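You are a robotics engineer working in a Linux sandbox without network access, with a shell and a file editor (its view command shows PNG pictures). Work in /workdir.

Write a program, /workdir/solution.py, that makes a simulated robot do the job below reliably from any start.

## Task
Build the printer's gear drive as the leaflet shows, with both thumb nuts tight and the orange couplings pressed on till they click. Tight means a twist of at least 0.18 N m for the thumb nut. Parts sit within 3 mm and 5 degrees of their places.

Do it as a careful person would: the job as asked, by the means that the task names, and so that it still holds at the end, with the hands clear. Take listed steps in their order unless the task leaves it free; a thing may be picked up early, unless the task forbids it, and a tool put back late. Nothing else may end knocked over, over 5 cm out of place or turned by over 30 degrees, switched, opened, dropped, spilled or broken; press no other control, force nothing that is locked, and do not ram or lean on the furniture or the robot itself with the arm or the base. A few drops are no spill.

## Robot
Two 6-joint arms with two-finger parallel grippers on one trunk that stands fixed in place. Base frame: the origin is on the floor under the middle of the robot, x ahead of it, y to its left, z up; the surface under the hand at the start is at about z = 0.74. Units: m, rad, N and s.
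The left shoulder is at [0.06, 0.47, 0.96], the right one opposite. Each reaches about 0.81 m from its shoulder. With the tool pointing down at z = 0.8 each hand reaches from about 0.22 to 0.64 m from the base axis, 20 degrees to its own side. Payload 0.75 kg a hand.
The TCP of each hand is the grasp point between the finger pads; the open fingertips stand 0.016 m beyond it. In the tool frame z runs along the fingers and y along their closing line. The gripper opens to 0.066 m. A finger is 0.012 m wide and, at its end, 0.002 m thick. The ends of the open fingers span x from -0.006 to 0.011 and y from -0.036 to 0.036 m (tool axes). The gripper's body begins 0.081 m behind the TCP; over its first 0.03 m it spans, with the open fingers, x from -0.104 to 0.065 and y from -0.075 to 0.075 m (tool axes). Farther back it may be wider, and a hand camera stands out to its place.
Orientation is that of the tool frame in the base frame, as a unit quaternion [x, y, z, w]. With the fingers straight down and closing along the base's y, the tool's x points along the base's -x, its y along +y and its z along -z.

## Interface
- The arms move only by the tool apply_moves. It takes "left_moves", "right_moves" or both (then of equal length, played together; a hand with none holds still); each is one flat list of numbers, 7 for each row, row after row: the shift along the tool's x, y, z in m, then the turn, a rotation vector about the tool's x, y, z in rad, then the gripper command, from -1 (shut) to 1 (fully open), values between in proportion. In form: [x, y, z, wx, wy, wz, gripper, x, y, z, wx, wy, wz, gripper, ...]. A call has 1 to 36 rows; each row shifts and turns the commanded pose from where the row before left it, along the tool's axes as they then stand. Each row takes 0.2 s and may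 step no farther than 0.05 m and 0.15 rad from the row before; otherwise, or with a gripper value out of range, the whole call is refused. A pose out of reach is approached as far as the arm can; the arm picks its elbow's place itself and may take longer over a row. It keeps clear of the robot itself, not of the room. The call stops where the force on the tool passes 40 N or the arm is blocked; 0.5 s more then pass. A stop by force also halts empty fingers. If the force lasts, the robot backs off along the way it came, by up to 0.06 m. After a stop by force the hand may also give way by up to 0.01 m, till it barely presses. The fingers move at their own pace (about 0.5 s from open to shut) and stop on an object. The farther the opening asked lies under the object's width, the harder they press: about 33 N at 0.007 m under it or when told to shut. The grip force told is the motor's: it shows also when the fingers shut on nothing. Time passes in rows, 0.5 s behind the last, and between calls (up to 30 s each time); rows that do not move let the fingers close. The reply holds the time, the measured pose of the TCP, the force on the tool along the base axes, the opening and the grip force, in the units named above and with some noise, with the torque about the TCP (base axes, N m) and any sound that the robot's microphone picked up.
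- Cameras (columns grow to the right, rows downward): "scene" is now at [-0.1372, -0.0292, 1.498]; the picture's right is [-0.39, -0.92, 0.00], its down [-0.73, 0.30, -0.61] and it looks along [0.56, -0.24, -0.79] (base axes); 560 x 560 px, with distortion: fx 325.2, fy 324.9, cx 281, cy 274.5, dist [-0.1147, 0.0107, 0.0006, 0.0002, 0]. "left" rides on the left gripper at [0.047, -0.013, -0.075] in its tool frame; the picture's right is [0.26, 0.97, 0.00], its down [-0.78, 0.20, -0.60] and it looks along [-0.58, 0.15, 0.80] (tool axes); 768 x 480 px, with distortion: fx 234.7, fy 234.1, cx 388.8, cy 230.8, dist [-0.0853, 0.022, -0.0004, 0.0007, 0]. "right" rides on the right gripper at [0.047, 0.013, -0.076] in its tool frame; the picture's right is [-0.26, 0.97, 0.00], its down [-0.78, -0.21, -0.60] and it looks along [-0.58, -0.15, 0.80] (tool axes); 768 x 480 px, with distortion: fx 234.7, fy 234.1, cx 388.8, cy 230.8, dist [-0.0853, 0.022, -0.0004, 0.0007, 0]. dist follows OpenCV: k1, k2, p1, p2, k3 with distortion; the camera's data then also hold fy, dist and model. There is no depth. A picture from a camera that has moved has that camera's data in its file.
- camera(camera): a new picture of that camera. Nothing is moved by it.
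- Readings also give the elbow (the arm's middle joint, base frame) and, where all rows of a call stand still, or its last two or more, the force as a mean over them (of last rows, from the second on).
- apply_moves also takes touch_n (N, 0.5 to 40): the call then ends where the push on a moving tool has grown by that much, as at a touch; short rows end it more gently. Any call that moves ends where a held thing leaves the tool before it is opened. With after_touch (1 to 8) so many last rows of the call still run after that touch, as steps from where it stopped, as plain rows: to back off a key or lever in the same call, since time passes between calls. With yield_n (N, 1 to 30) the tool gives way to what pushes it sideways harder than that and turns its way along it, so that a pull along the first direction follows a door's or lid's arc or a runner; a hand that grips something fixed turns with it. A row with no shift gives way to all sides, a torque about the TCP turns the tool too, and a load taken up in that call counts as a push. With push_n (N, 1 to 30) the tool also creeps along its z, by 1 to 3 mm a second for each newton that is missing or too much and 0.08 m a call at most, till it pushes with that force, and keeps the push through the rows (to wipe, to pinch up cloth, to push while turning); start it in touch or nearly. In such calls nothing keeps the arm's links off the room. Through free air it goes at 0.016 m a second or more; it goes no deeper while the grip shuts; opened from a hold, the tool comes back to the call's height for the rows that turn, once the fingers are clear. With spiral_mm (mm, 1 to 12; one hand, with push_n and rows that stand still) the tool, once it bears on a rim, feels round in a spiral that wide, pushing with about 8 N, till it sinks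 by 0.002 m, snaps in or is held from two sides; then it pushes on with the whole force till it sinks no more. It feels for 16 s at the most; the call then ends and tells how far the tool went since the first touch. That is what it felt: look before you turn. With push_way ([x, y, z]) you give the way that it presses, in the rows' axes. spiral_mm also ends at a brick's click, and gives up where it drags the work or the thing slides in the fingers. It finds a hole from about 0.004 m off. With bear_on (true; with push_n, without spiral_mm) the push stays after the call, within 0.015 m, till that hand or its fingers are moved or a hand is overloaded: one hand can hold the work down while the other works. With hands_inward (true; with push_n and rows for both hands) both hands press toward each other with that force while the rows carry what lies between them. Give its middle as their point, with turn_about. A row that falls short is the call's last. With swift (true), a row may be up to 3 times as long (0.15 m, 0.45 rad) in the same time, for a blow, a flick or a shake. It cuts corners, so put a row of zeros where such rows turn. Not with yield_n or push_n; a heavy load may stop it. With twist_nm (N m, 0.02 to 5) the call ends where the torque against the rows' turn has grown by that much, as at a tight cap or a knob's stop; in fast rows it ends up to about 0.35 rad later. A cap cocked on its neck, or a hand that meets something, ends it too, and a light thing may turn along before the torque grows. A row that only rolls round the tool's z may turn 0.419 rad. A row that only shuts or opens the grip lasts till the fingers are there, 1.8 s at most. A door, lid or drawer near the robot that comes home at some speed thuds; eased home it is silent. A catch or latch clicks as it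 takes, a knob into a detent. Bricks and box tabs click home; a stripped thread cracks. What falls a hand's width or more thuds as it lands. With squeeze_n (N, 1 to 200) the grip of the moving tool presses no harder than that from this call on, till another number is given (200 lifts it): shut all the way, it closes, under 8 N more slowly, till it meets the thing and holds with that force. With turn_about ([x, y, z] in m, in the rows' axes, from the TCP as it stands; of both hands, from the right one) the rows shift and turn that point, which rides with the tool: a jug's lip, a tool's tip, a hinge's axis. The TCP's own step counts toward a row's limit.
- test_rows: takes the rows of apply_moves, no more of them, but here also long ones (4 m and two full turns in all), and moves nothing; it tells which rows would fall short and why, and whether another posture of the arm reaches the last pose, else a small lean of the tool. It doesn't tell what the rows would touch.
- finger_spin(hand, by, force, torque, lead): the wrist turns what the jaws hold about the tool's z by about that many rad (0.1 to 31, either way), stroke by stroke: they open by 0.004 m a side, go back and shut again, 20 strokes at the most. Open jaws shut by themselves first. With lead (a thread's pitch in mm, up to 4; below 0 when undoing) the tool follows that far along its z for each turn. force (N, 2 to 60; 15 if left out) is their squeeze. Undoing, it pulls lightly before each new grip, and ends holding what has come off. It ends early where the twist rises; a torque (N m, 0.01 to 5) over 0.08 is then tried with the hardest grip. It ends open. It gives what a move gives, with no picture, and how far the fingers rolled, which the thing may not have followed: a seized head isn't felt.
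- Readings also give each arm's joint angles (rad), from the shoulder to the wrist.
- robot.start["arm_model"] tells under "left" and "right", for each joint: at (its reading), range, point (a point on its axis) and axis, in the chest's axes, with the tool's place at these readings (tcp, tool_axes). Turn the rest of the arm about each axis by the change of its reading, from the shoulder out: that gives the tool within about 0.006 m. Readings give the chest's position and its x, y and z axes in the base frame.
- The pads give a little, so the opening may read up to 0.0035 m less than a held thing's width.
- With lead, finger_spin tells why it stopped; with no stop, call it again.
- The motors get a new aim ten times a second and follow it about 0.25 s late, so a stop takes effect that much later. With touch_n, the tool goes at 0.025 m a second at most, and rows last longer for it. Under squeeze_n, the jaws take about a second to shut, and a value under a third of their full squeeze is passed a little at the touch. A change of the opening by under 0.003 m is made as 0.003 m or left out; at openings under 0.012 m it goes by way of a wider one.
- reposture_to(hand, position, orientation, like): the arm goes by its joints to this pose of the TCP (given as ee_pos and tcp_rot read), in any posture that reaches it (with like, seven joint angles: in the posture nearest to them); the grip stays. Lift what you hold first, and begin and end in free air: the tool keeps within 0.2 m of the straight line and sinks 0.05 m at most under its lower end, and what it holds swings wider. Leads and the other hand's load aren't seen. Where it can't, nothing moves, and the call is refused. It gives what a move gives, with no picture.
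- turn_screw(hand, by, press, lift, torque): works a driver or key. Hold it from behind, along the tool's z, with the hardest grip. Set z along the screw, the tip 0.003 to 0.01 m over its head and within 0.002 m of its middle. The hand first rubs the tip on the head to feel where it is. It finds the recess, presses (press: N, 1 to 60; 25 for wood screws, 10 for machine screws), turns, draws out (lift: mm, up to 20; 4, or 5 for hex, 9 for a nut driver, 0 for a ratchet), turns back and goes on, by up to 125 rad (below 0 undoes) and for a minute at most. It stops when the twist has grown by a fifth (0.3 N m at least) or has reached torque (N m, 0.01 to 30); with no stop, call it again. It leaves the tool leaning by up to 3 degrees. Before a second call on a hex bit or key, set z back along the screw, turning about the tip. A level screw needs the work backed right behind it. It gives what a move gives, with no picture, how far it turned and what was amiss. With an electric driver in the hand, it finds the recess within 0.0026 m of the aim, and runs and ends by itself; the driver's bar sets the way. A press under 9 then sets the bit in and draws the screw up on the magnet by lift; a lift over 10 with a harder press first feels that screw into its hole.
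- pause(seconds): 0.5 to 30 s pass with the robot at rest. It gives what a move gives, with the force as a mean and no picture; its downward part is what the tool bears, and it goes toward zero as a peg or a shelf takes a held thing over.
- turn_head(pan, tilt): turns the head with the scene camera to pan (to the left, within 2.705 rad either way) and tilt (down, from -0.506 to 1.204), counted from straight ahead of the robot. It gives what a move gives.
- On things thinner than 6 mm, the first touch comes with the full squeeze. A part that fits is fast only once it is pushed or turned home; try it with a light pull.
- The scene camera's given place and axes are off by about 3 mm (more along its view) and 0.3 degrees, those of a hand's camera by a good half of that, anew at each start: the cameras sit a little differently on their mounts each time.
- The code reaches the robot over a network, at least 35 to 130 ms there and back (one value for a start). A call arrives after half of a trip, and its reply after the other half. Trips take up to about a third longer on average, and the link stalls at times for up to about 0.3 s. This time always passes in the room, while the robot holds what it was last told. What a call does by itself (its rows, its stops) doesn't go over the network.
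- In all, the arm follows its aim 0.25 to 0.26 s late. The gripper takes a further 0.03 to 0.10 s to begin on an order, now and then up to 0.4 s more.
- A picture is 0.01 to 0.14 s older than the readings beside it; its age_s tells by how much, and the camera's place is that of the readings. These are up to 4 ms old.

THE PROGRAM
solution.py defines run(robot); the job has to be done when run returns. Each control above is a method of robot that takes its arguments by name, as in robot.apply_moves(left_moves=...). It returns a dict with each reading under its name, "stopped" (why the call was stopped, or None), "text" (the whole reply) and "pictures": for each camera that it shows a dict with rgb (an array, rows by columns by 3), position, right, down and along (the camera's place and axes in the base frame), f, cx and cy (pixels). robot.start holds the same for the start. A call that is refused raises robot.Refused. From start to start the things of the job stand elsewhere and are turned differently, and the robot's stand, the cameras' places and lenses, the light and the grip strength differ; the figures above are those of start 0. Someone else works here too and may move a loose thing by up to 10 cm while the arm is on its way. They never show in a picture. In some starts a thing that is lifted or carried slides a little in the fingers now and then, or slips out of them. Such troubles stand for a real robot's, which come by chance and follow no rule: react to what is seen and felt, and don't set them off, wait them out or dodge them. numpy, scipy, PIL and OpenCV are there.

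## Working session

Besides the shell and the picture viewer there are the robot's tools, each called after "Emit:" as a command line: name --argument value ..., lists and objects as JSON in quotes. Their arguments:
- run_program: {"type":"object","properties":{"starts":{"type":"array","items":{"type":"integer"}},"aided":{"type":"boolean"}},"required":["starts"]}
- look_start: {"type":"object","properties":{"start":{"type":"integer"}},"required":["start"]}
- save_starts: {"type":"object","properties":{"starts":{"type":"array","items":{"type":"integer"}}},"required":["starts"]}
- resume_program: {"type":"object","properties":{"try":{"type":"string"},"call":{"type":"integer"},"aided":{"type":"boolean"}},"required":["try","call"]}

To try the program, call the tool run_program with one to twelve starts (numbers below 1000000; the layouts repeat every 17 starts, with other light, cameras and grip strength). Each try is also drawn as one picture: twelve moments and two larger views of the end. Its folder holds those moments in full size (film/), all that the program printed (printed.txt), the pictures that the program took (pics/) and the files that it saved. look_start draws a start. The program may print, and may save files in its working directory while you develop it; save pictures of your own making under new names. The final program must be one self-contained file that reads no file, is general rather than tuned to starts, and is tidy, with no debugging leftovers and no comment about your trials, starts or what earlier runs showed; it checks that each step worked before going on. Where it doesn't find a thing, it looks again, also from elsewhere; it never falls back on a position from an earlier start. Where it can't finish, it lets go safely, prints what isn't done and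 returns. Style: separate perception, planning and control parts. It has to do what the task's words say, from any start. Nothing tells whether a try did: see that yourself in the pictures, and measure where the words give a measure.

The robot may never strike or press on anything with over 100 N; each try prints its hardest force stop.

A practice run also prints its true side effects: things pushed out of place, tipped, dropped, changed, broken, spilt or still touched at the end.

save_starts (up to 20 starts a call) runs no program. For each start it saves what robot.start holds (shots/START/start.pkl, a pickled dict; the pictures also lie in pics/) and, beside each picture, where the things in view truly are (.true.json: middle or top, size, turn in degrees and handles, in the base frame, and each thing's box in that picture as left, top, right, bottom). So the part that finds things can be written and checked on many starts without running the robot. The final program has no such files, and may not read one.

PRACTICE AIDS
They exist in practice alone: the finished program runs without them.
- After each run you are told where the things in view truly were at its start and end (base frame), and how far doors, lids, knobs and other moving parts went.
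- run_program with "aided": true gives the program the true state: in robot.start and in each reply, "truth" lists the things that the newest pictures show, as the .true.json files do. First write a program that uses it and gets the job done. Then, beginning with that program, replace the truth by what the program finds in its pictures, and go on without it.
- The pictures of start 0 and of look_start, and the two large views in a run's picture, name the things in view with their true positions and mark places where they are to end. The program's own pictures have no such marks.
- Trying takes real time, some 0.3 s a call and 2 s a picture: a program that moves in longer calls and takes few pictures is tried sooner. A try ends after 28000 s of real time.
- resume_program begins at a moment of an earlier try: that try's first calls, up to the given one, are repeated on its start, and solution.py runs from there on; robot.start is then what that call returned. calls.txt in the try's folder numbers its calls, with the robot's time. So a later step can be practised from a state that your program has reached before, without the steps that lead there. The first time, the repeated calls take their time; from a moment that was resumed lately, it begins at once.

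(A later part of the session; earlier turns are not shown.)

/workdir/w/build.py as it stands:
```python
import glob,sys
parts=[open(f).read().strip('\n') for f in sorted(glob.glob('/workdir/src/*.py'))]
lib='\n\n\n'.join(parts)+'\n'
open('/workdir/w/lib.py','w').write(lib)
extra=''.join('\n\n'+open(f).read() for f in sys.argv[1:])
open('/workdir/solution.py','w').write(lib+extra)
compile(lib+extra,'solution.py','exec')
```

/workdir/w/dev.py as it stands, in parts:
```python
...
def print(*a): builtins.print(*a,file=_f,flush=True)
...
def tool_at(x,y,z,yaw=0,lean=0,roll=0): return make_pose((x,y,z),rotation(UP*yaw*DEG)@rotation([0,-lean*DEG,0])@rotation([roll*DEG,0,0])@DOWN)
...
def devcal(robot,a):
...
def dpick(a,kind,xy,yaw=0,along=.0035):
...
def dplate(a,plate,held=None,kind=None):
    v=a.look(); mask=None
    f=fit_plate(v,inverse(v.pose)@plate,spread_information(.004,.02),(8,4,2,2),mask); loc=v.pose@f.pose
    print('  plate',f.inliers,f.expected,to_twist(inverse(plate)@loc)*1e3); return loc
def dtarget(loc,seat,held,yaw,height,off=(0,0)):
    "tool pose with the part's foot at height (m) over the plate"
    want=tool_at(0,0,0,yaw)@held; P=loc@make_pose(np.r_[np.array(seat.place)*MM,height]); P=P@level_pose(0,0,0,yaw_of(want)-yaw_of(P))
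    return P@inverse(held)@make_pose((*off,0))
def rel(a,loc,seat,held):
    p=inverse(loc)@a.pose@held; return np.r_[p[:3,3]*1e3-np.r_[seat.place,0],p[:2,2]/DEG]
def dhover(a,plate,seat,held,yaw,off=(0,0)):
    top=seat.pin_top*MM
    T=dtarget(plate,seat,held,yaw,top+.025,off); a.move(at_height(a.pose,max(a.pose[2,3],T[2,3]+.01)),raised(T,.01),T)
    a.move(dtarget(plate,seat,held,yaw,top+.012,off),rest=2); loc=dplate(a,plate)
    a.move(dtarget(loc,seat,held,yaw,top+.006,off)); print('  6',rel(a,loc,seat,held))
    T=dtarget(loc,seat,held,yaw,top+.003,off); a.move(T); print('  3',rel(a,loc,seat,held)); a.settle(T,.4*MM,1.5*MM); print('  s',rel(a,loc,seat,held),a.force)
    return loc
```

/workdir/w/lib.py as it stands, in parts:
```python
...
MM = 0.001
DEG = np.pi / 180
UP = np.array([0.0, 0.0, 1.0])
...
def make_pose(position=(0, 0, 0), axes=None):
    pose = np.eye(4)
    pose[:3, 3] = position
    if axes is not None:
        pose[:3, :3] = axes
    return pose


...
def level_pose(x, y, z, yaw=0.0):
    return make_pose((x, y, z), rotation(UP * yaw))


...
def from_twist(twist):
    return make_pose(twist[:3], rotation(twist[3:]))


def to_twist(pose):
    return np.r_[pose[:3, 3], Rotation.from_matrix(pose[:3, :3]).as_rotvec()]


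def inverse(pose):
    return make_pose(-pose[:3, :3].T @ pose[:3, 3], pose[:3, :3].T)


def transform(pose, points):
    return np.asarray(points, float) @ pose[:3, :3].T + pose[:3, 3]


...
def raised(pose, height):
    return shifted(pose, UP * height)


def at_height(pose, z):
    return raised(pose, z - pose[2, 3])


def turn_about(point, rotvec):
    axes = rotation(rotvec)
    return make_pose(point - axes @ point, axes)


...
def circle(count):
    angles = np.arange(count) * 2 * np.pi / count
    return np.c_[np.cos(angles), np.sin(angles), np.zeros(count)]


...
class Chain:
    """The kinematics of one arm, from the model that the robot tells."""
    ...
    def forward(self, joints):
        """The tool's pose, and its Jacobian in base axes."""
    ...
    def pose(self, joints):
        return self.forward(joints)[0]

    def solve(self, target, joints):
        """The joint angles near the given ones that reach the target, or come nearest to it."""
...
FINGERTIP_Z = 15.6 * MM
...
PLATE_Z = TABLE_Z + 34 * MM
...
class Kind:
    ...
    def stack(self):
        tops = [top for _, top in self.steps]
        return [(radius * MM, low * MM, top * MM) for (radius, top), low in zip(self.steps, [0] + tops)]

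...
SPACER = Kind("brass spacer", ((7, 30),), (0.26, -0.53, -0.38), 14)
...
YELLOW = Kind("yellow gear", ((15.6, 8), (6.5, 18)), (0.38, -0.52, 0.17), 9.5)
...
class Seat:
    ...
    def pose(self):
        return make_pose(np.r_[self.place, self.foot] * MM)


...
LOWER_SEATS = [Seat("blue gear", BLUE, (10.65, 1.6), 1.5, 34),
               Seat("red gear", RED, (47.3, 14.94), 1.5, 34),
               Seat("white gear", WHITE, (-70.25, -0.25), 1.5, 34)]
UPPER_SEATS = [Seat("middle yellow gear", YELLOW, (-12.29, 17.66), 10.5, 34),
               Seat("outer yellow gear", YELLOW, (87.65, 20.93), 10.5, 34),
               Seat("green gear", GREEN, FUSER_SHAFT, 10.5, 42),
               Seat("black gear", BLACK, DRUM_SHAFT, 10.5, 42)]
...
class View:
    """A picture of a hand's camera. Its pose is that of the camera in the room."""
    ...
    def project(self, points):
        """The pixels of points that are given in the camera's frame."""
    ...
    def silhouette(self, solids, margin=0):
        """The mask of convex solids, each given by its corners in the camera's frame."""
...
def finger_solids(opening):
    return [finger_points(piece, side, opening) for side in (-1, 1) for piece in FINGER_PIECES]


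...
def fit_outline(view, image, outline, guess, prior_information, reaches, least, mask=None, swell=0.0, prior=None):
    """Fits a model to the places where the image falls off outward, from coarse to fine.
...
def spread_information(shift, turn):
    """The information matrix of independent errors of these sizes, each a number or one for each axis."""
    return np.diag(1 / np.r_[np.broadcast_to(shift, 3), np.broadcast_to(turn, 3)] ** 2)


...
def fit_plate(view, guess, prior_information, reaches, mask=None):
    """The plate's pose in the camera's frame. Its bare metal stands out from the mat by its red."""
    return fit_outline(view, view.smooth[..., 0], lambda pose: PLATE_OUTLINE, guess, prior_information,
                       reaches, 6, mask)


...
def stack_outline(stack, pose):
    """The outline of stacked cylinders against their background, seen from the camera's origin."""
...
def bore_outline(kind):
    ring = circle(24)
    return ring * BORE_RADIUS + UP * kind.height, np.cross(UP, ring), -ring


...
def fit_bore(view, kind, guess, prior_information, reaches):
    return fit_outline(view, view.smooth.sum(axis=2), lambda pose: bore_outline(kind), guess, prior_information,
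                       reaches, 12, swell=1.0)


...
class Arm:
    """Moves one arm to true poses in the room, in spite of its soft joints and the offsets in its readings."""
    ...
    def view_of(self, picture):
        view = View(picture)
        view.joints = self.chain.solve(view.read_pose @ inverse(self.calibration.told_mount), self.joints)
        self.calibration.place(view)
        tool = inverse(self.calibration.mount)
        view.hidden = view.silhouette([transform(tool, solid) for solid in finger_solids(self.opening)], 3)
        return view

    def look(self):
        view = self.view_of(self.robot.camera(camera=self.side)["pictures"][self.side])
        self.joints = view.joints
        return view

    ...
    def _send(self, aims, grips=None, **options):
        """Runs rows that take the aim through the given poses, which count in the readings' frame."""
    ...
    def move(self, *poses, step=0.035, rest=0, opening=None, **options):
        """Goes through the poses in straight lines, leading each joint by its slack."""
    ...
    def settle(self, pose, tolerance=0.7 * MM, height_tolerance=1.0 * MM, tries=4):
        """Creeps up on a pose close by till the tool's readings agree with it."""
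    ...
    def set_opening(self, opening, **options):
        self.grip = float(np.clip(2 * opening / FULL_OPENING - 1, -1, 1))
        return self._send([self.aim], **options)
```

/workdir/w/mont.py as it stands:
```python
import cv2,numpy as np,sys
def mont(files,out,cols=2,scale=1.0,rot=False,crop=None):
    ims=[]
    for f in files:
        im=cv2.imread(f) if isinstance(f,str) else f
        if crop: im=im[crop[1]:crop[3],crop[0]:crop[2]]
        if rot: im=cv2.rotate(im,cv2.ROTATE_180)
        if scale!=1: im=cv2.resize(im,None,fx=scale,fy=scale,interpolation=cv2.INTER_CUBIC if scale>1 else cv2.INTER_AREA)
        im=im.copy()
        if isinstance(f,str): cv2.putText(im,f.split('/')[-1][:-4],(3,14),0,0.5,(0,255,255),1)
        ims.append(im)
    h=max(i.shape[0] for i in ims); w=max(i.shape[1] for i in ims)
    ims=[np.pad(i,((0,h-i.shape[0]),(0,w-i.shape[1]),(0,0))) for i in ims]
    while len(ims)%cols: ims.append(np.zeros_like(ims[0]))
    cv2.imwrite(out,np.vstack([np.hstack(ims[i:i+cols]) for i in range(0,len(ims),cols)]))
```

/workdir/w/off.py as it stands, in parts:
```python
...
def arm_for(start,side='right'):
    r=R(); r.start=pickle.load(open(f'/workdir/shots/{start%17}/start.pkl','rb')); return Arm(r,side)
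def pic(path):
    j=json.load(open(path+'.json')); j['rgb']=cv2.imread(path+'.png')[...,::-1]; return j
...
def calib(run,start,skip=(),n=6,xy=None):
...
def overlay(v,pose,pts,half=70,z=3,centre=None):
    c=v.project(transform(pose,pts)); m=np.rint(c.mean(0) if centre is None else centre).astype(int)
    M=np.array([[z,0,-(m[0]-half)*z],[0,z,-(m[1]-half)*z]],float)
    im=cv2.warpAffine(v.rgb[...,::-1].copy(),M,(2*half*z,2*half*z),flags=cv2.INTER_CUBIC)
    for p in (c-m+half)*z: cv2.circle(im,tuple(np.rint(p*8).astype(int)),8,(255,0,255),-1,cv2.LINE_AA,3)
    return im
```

View /workdir/w/a.png

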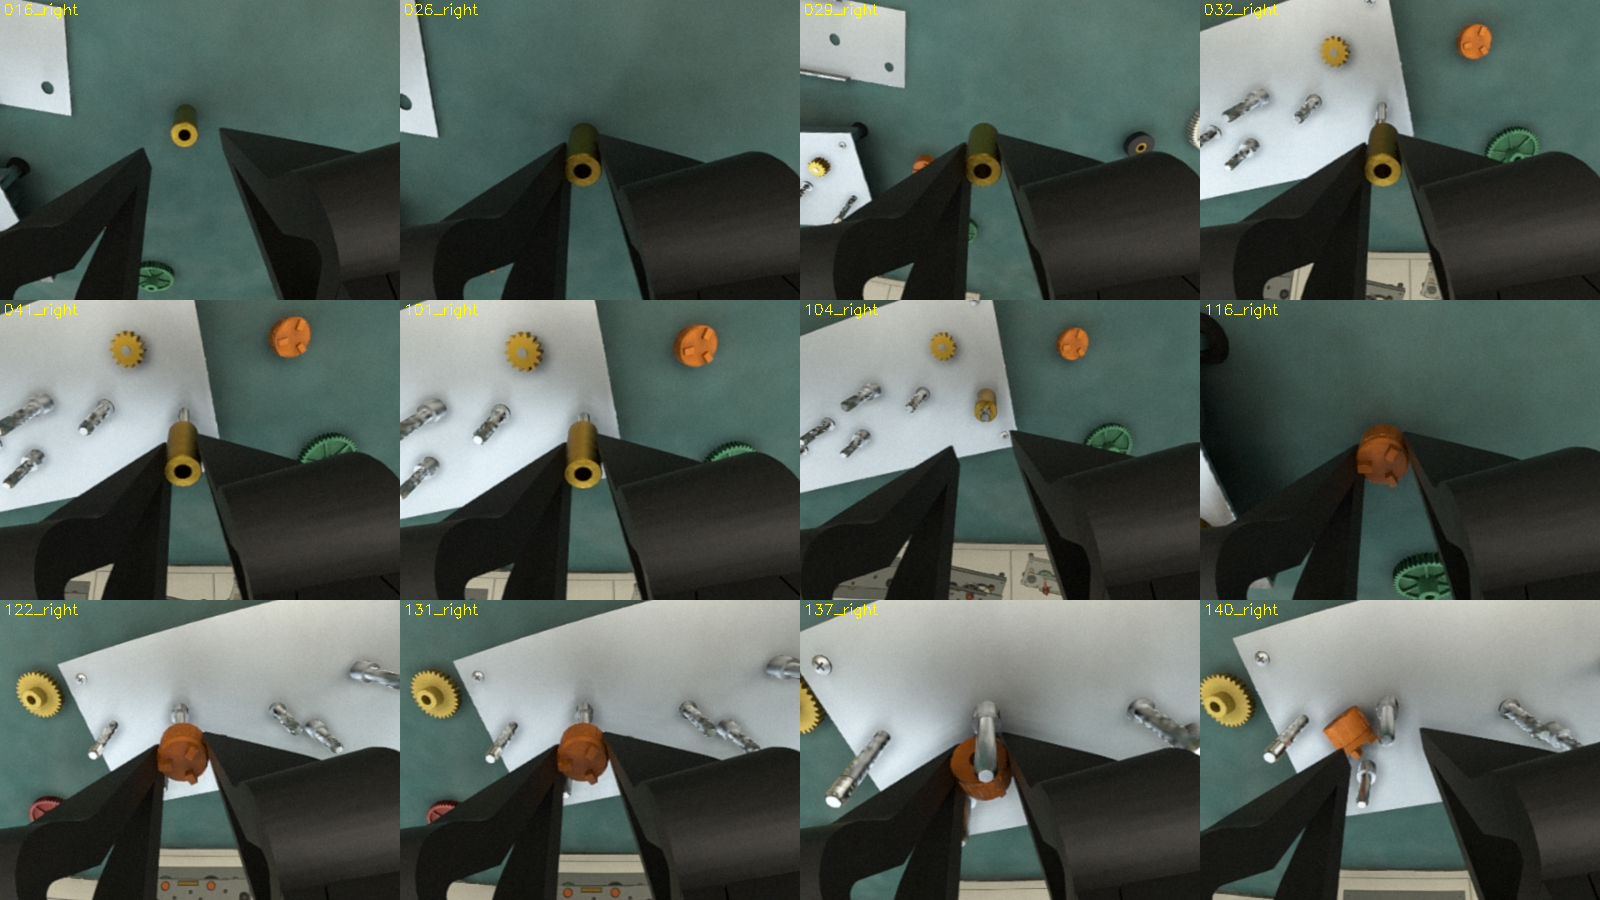

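```bash
cd /workdir && cat > w/t2.py <<'E'
import sys; sys.path.insert(0,'/workdir/w')
from off import *
a,V,P=calib('007_start0',0,n=6,xy=(.464,-.285,-78))
V={v.name:v for v in V}
tool=inverse(a.calibration.mount)
k=SPACER
held=make_pose((.00316,-.00011,.02893),np.diag([-1.,1,-1]))
ims=[]
def outl(pose):
    p,t,o=stack_outline(k.stack,pose); c=circle(40)
    b=bore_outline(k)
    return np.vstack([p[p[:,2]<.0295],b[0],c*.007+UP*.03]),np.vstack([t[p[:,2]<.0295],b[1],np.cross(UP,c)]),np.vstack([o[p[:,2]<.0295],b[2],c])
for n in('026','029','032','041','086','095','099','101'):
    v=V[n]; v.hidden[:]=False
    f=fit_outline(v,v.smooth,outl,tool@held,spread_information(.003,[.05,.05,1e-4]),(3,2,2,2),8,swell=1)
    H=a.calibration.mount@f.pose; cov=np.linalg.inv(f.information+spread_information(.003,[.05,.05,1e-4]))
    g=fit_outline(v,v.smooth,outl,tool@held,spread_information(.003,1e-4),(3,2,2,2),8,swell=1)
    print(n,f.inliers,f.expected,H[:3,3]*1e3,H[:2,2]/DEG,np.sqrt(np.diag(cov))[:5]*1e3,'| upright',g.inliers,(a.calibration.mount@g.pose)[:3,3]*1e3,end=' ')
    if int(n)>30:
        v.hidden=v.silhouette([transform(tool,s) for s in finger_solids(.0126)],3)
        p=fit_plate(v,inverse(v.pose)@P,spread_information(.004,.02),(8,4,2,2)); print((inverse(p.pose)@f.pose)[:3,3]*1e3-[-113,13,0],(inverse(p.pose)@g.pose)[:3,3]*1e3-[-113,13,0],end='')
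    print()
    ims.append(overlay(v,f.pose,outl(f.pose)[0],45,4))
mont(ims,'w/a.png',4)
E
python3 w/t2.py | tail -9
```

```text
[1.07 0.27 0.4  0.1  0.18 0.31] [-0.15 -0.33 -0.05 -3.34  1.29  1.23]
026 82 113 [ 2.17 -0.67 32.62] [-1.7 -0.5] [0.26 0.13 0.5  4.16 6.24] | upright 82 [ 2.61 -0.58 30.83] 
029 78 113 [ 2.24 -0.67 32.24] [-1.32 -0.36] [0.25 0.13 0.51 4.16 6.23] | upright 82 [ 2.6  -0.56 30.79] 
032 92 113 [ 2.18 -0.71 32.47] [-1.56 -0.31] [0.26 0.12 0.48 3.97 5.65] | upright 88 [ 2.03 -0.71 31.58] [-2.39 -0.22 51.68] [-2.4  -0.07 52.57]
041 99 114 [ 3.19 -0.8  32.49] [-4.09 -0.07] [0.26 0.11 0.46 3.75 5.18] | upright 76 [ 0.13 -1.16 34.16] [ 0.29  1.39 28.63] [ 0.57  4.46 26.96]
086 95 113 [ 2.83 -0.76 32.41] [-2.71 -0.19] [0.26 0.12 0.48 3.97 5.45] | upright 75 [ 1.13 -1.   33.03] [-2.82  2.9  51.69] [-2.62  4.62 51.08]
095 91 113 [ 2.91 -0.72 32.44] [-2.94 -0.28] [0.28 0.12 0.47 4.   5.76] | upright 75 [ 0.9  -1.03 33.33] [-3.2   2.74 38.87] [-2.94  4.77 38.  ]
099 96 114 [ 3.83 -0.62 31.38] [-6.25 -0.5 ] [0.27 0.11 0.44 3.78 5.43] | upright 76 [-0.95 -1.41 34.14] [ 0.91  0.89 30.23] [ 1.57  5.72 27.52]
101 98 114 [ 3.85 -0.63 31.34] [-6.32 -0.42] [0.28 0.11 0.44 3.76 5.37] | upright 52 [ 6.24  0.48 23.96] [ 0.58  0.65 21.85] [-0.44 -1.82 29.21]
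```

View /workdir/w/a.png

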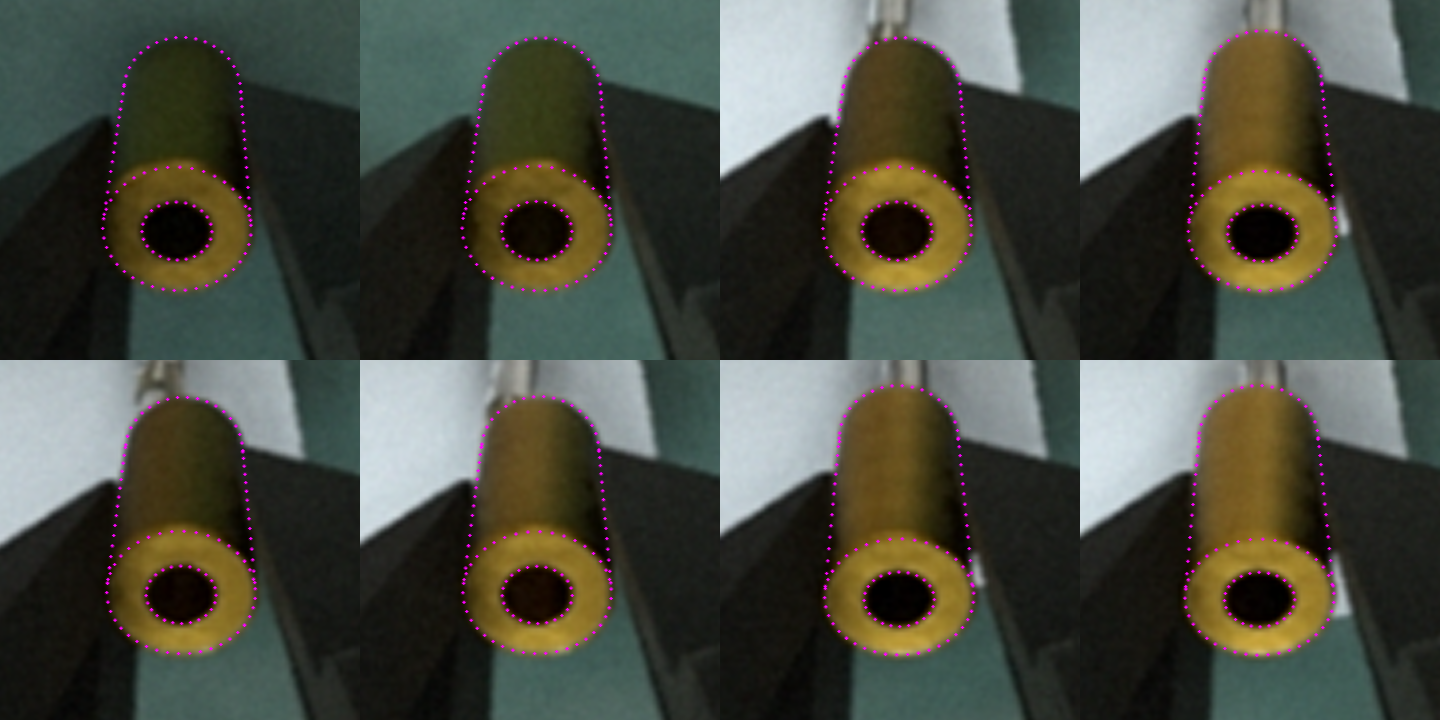

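```bash
cd /workdir && cat > w/e3.py <<'E'
def run(robot):
    a=Arm(robot,'right'); L=[]
    def rec(tag):
        r=a.reading
        L.append(dict(tag=tag,aim=a.chain.solve(a.aim,a.joints),q=a.joints.copy(),raw=np.array(r['right_joint angles'])[Chain.JOINTS],pos=r['right_ee_pos'],f=r['right_wrist_force'],t=r['right_wrist_torque'],mean=r.get('right_mean force'),stop=r['stopped'],clock=r['clock']))
    def send(q,n=1,rest=0,**kw):
        q0=a.chain.solve(a.aim,a.joints); a._send([a.chain.pose(q0+(q-q0)*(k+1)/n) for k in range(n)]+[a.chain.pose(q)]*rest,**kw)
    rec('start'); a.move(tool_at(.43,-.15,.88,20)); rec('go')
    q0=a.chain.solve(a.aim,a.joints)
    for j,(st,n) in enumerate(((1.5,7),(4,12),(2,10),(1.5,6),(1.2,7),(1.5,5))):
        q=q0.copy()
        for d in [1]*n+[-1]*(2*n)+[1]*n:
            q[j]+=d*st*1e-3; send(q); rec('j%d'%j)
    a.move(tool_at(.40,-.03,.88,20),tool_at(.40,-.03,.775,20),opening=0); rec('low')
    q=a.chain.solve(a.aim,a.joints)
    for d in [1]*26+[-1]*26:
        q[1]+=d*.006; send(q,rest=0); rec('press')
        if a.reading['stopped']: break
    a.move(tool_at(.40,-.03,.88,20))
    pickle.dump(L,open('log.pkl','wb'))
E
python3 w/build.py w/dev.py w/e3.py
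```

```text
(no output)
```

Emit:
run_program --starts '[0]' --aided true

```text
start 0: the program ran to its end; ended at 164 s after 208 calls; force stops 1, the hardest at 40 N; side effects: none; picture: runs/008_start0/film.png
truly, at the start (base frame, m): drive plate middle [0.464, -0.285, 0.778], turned -78.0 degrees; white double gear middle [0.297, 0.155, 0.753], turned -144.0 degrees; black drum gear middle [0.294, -0.563, 0.749], turned 156.0 degrees; yellow idler gear middle [0.449, 0.099, 0.749], turned 86.0 degrees; tall blue gear middle [0.392, -0.651, 0.753], turned 91.0 degrees; red double gear middle [0.586, -0.491, 0.753], turned 102.0 degrees; green fuser gear middle [0.501, -0.06, 0.749], turned -156.0 degrees; yellow idler gear middle [0.462, -0.459, 0.749], turned 85.0 degrees; gear cover middle [0.325, -0.264, 0.745], turned -87.0 degrees; brass spacer middle [0.49, 0.091, 0.755], turned 125.0 degrees; brass spacer middle [0.329, -0.068, 0.755], turned 129.0 degrees; thumb nut middle [0.339, 0.086, 0.747], turned -6.0 degrees; drive coupling middle [0.416, -0.111, 0.749], turned 46.0 degrees; thumb nut middle [0.244, -0.285, 0.747], turned 0.0 degrees; drive coupling middle [0.268, -0.625, 0.749], turned -152.0 degrees; leaflet middle [0.735, -0.213, 0.873], turned -91.0 degrees
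truly, at the end (base frame, m): drive plate middle [0.464, -0.285, 0.778], turned -78.0 degrees; white double gear middle [0.297, 0.155, 0.753], turned -144.0 degrees; black drum gear middle [0.294, -0.563, 0.749], turned 156.0 degrees; yellow idler gear middle [0.449, 0.099, 0.749], turned 86.0 degrees; red double gear middle [0.586, -0.491, 0.753], turned 102.0 degrees; green fuser gear middle [0.501, -0.06, 0.749], turned -156.0 degrees; yellow idler gear middle [0.462, -0.459, 0.749], turned 85.0 degrees; gear cover middle [0.325, -0.264, 0.745], turned -87.0 degrees; brass spacer middle [0.49, 0.091, 0.755], turned 125.0 degrees; brass spacer middle [0.329, -0.068, 0.755], turned 129.0 degrees; thumb nut middle [0.339, 0.086, 0.747], turned -6.0 degrees; drive coupling middle [0.416, -0.111, 0.749], turned 46.0 degrees; thumb nut middle [0.244, -0.285, 0.747], turned 0.0 degrees; leaflet middle [0.735, -0.213, 0.873], turned -91.0 degrees
```

```bash
cd /workdir && cat > w/plot.py <<'E'
import cv2,numpy as np
def plot(series,title='',w=520,h=300):
    im=np.full((h,w,3),255,np.uint8); X=np.concatenate([np.asarray(s[0],float) for s in series]); Y=np.concatenate([np.asarray(s[1],float) for s in series])
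    x0,x1,y0,y1=X.min(),X.max()+1e-9,Y.min(),Y.max()+1e-9
    px=lambda x,y:(int(45+(x-x0)/(x1-x0)*(w-55)),int(h-20-(y-y0)/(y1-y0)*(h-45)))
    for k in range(5):
        y=y0+(y1-y0)*k/4; cv2.putText(im,'%.3g'%y,(0,px(x0,y)[1]),0,.38,(0,0,0),1); cv2.line(im,px(x0,y),px(x1,y),(225,225,225))
        x=x0+(x1-x0)*k/4; cv2.putText(im,'%.3g'%x,(px(x,y0)[0]-14,h-4),0,.38,(0,0,0),1); cv2.line(im,px(x,y0),px(x,y1),(225,225,225))
    for s,c in zip(series,[(200,0,0),(0,0,220),(0,150,0),(0,140,220),(160,0,160),(100,100,100)]*9):
        p=[px(x,y) for x,y in zip(s[0],s[1])]
        if len(s)<3: cv2.polylines(im,[np.array(p)],False,c,1,cv2.LINE_AA)
        for k in p: cv2.circle(im,k,2,c,-1)
    cv2.putText(im,title,(50,14),0,.5,(0,0,0),1); return im
E
python3 - <<'E'
import sys; sys.path.insert(0,'/workdir/w')
from off import *; from plot import plot
a=arm_for(0); L=pickle.load(open('runs/008_start0/log.pkl','rb'))
for l in L: l['tau']=a.chain.forward(l['q'])[1].T@np.r_[l['f'],l['t']]
A=[];B=[]
for j in range(6):
    S=[l for l in L if l['tag']=='j%d'%j]; aim=np.array([l['aim'][j] for l in S]); q=np.array([l['q'][j] for l in S]); tau=np.array([l['tau'][j] for l in S])
    A.append(plot([((aim-aim[0])*1e3,(q-aim[0])*1e3)],'q vs aim %d'%j)); B.append(plot([((aim-q)*1e3,tau)],'tau vs aim-q %d'%j))
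S=[l for l in L if l['tag']=='press']; g=lambda k:np.array([l[k] for l in S])
C=[plot([((g('aim')-g('q'))[:,1]*1e3,g('tau')[:,1])],'press tau vs aim-q'),plot([(g('aim')[:,1],g('pos')[:,2]*1e3)],'z vs aim'),plot([(range(len(S)),g('f')[:,k]) for k in range(3)],'force')]
mont(A+B+C,'w/a.png',3); print([l['stop'] for l in L if l['stop']])
E
```

```text
['stopped in row 1 (right hand): the force on the tool passed its limit at 40 N (the readings are from after the stop); the commanded pose is now the measured one']
```

View /workdir/w/a.png

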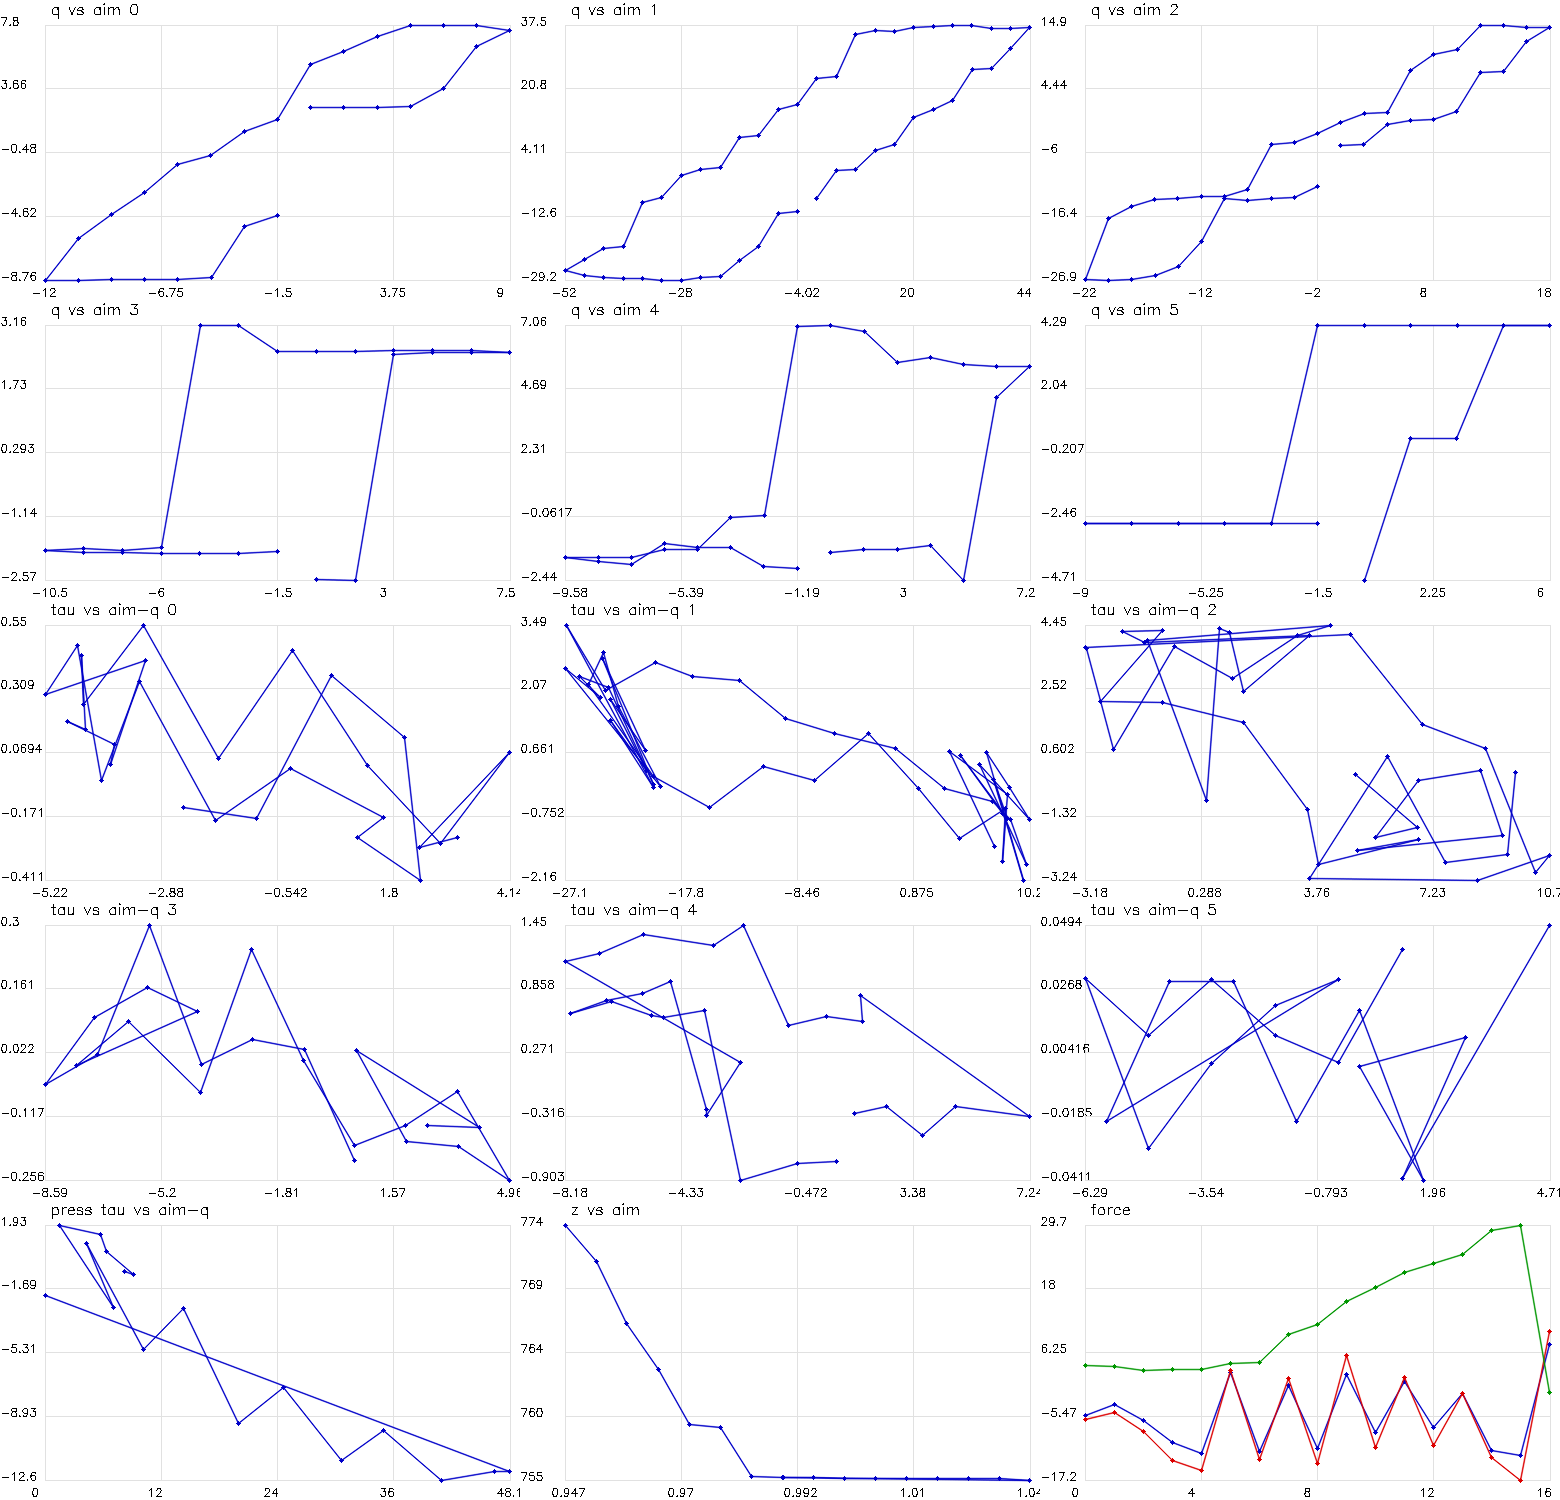

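```bash
cd /workdir && python3 - <<'E'
import sys; sys.path.insert(0,'/workdir/w')
from off import *; from plot import plot
a=arm_for(0); L=pickle.load(open('runs/008_start0/log.pkl','rb'))
for l in L: l['tau']=a.chain.forward(l['q'])[1].T@np.r_[l['f'],l['t']]
S=[l for l in L if l['tag'][0]=='j']; g=lambda k:np.array([l[k] for l in S]); t=g('clock')
A=[plot([(t,(g('aim')[:,j]-S[0]['aim'][j])*1e3),(t,(g('q')[:,j]-S[0]['aim'][j])*1e3),(t,-g('tau')[:,j]*[10,4,4,20,8,50][j])],'joint %d aim q tau'%j,800,260) for j in (0,1,2,4)]
S=[l for l in L if l['tag']=='press'][:-1];  t=g('clock')
A+=[plot([(t,(g('q')[:,j]-S[0]['q'][j])*1e3) for j in range(6)],'press q',800,260),plot([(t,(g('pos')[:,j]-S[0]['pos'][j])*1e3) for j in range(3)],'press pos',800,260)]
mont(A,'w/a.png',2)
E
```

```text
(no output)
```

View /workdir/w/a.png

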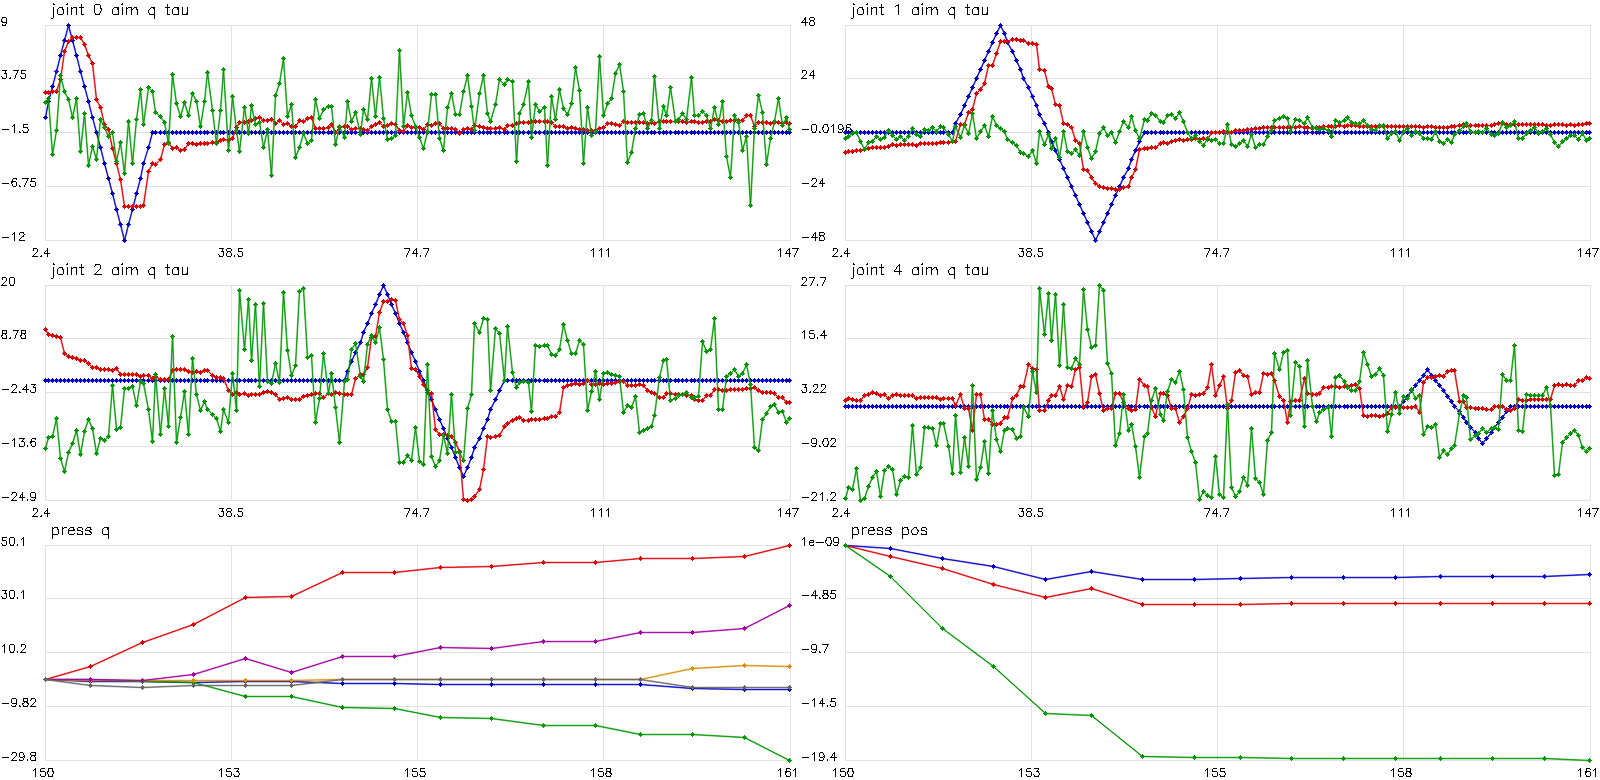

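```bash
cd /workdir && python3 - <<'E'
import sys; sys.path.insert(0,'/workdir/w')
from off import *
kw,LOG=pickle.load(open('runs/006_start0/log.pkl','rb'))
b=arm_for(0,'left'); G=[l for l in LOG if l['tag']=='grip']
v=b.view_of(pic('runs/006_start0/pics/110_left'))
P=turn_about(np.array([.06,-.47,0]),UP*1.146*DEG)@level_pose(.464,-.285,PLATE_Z,-78*DEG)
# pose of left camera from plate corners
uv=np.array([[428,108],[499,113],[474,183],[421,173]],float); X=np.array([[-.13,-.055,0],[-.13,.055,0],[.13,.055,0],[.13,-.055,0]])
r=least_squares(lambda x:(v.project(transform(inverse(v.pose@from_twist(x))@P,X))-uv).ravel().tolist()+(x*[100,100,100,10,10,10]).tolist(),np.zeros(6))
cam=v.pose@from_twist(r.x); f=fit_plate(v,inverse(cam)@P,spread_information(.01,.05),(4,2,2)); cam=P@inverse(f.pose); print(f.inliers,f.expected)
ims=[]
for l,n,ax in zip(G,('110','113'),(0,1)):
    w=View(pic(f'runs/006_start0/pics/{n}_left')); T=inverse(cam)@l['other']; print(inverse(T)[:3,3])
    U,Z=np.meshgrid(np.arange(-.13,.13,.0004),np.arange(-.24,.04,.0004)); Pt=np.stack([U*(ax==0),U*(ax==1),Z],-1)
    q=w.project(transform(T,Pt)).astype(np.float32); im=cv2.remap(np.clip((w.rgb[...,::-1]/255.)**.55*255,0,255).astype(np.uint8),q[...,0],q[...,1],cv2.INTER_CUBIC)
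    for u in range(-120,121,20): cv2.line(im,(int((u+130)/.4),0),(int((u+130)/.4),700),(0,0,255) if u==0 else (255,150,150),1); cv2.putText(im,str(u),(int((u+130)/.4)-12,12),0,.4,(0,0,255),1)
    for z in range(-220,41,20): cv2.line(im,(0,int((z+240)/.4)),(650,int((z+240)/.4)),(0,0,255) if z==0 else (255,150,150),1); cv2.putText(im,str(z),(0,int((z+240)/.4)),0,.4,(0,0,255),1)
    ims.append(im)
mont(ims,'w/a.png',2)
E
```

```text
363 366
[ 0.01  0.31 -0.05]
[-0.32  0.02 -0.04]
```

View /workdir/w/a.png

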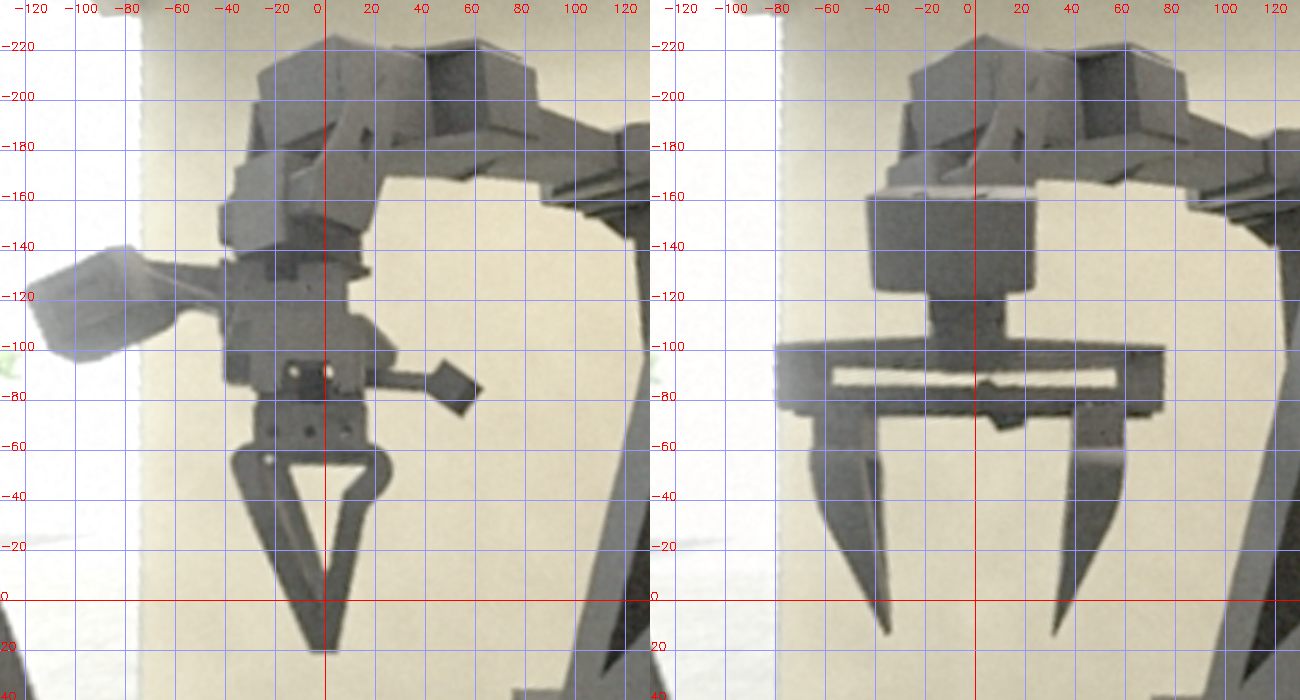

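```bash
cd /workdir && cat >> w/dev.py <<'E'
def jsend(a,dq,n=1,rest=0,**kw):
    q0=a.chain.solve(a.aim,a.joints); return a._send([a.chain.pose(q0+dq*(k+1)/n) for k in range(n)]+[a.chain.pose(q0+dq)]*rest,**kw)
def repivot(a,v,kind,held0):
    h=inverse(held0); p=transform(h,[held0[0,3],0,.014]); ax=h[:3,1]; w=np.r_[-np.cross(ax,p),ax]; y=np.r_[ax,0,0,0]
    cov=np.outer(w,w)*.1**2+np.outer(y,y)*.0005**2+np.diag([1e-5]*3+[1e-4]*3)**2
    f=fit_bore(v,kind,inverse(a.calibration.mount)@held0,np.linalg.inv(cov),(4,3,2,2)); H=a.calibration.mount@f.pose
    return H,to_twist(H@h)[4]/DEG,f
E
cat > w/e4.py <<'E'
def run(robot):
    a=Arm(robot,'right'); plate=devcal(robot,a); rng=np.random.default_rng(int(abs(a.calibration.offsets[3])*1e5))
    kind=YELLOW; held=held0=dpick(a,kind,(.462,-.459),15); yaw=15
    seats=[UPPER_SEATS[0],UPPER_SEATS[1],LOWER_SEATS[2],LOWER_SEATS[0]]
    for k in range(24):
        seat=seats[k//6]; top=seat.pin_top*MM; mode=k%2
        ang=rng.uniform(0,7); off=np.array([np.cos(ang),np.sin(ang)])*rng.uniform(0,.0022)
        if k%6==0:
            T=dtarget(plate,seat,held,yaw,top+.03); a.move(at_height(a.pose,T[2,3]),T)
        else: a.move(dtarget(plate,seat,held,yaw,top+.024))
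        a.move(dtarget(plate,seat,held,yaw,top+.012,off),rest=2)
        v=a.look(); f=fit_plate(v,inverse(v.pose)@plate,spread_information(.004,.02),(8,4,2,2)); plate=v.pose@f.pose
        held,piv,g=repivot(a,v,kind,held0)
        a.move(dtarget(plate,seat,held,yaw,top+.007,off)); a.move(dtarget(plate,seat,held,yaw,top+.0035,off)); r0=rel(a,plate,seat,held)
        d=r0[2]*MM-top+.005
        if mode: jsend(a,np.array([0,d/np.hypot(*(a.pose[:2,3]-[.06,-.47])),0,0,0,0]),3)
        else: a.move(raised(a.pose,-d),step=.003)
        r1=rel(a,plate,seat,held)
        print(k,'SH' if mode else 'CA','piv %.1f'%piv,g.inliers,'pre',r0[:3],'post',r1[:3],'IN' if r1[2]<top*1e3-1.5 else 'blocked',a.force,a.reading['stopped'])
    seat=UPPER_SEATS[1]; loc=dhover(a,plate,seat,held,yaw)
    for z in(.029,.021,.0115):
        a.move(dtarget(loc,seat,held,yaw,z),step=.003); print('down',rel(a,loc,seat,held))
    a.set_opening(.022); a.move(raised(a.pose,.05)); plate=dplate(a,plate)
    p,q=np.array([-12.29,17.66,0])*MM,np.array([10.65,1.6,0])*MM; d=plate[:3,:3]@(p-q); m=transform(plate,(p+q)/2)
    T=tool_at(*m[:2],m[2]+.013+FINGERTIP_Z,np.arctan2(d[1],d[0])/DEG-90)@make_pose((-.004,0,0))
    a.move(raised(T,.06),raised(T,.025),opening=.05); a.move(raised(T,.008)); a.move(T); a.settle(T); a.set_opening(0); print('pins',a.opening,to_twist(inverse(T)@a.pose)*1e3); plate=dplate(a,plate)
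    robot.pause(seconds=1); T=a.pose
    a.move(raised(T,.015),step=.004,rest=3); print('lift',(a.pose-T)[:3,3]*1e3,a.reading.get('right_mean force'),a.reading['right_wrist_torque'],a.reading['stopped']); dplate(a,plate)
    a.move(raised(T,.03),step=.004,rest=3); print('lift',(a.pose-T)[:3,3]*1e3,a.reading.get('right_mean force'),a.reading['right_wrist_torque'],a.reading['stopped']); dplate(a,plate)
    a.move(T,step=.004,rest=3); print('back',(a.pose-T)[:3,3]*1e3,a.reading.get('right_mean force'),a.reading['stopped']); plate=dplate(a,plate); T=a.pose
    for k in range(1,5):
        M=make_pose(np.array([.012,.014,0])*k)@turn_about(m,UP*-.05*k); a.move(M@T,step=.006,rest=3); print('drag',to_twist(inverse(M@T)@a.pose)*1e3,a.reading.get('right_mean force'),a.reading['right_wrist_torque'],a.reading['stopped']); dplate(a,a.pose@inverse(T)@plate)
    a.set_opening(.05); a.move(raised(a.pose,.07))
E
python3 w/build.py w/dev.py w/e4.py
```

```text
(no output)
```

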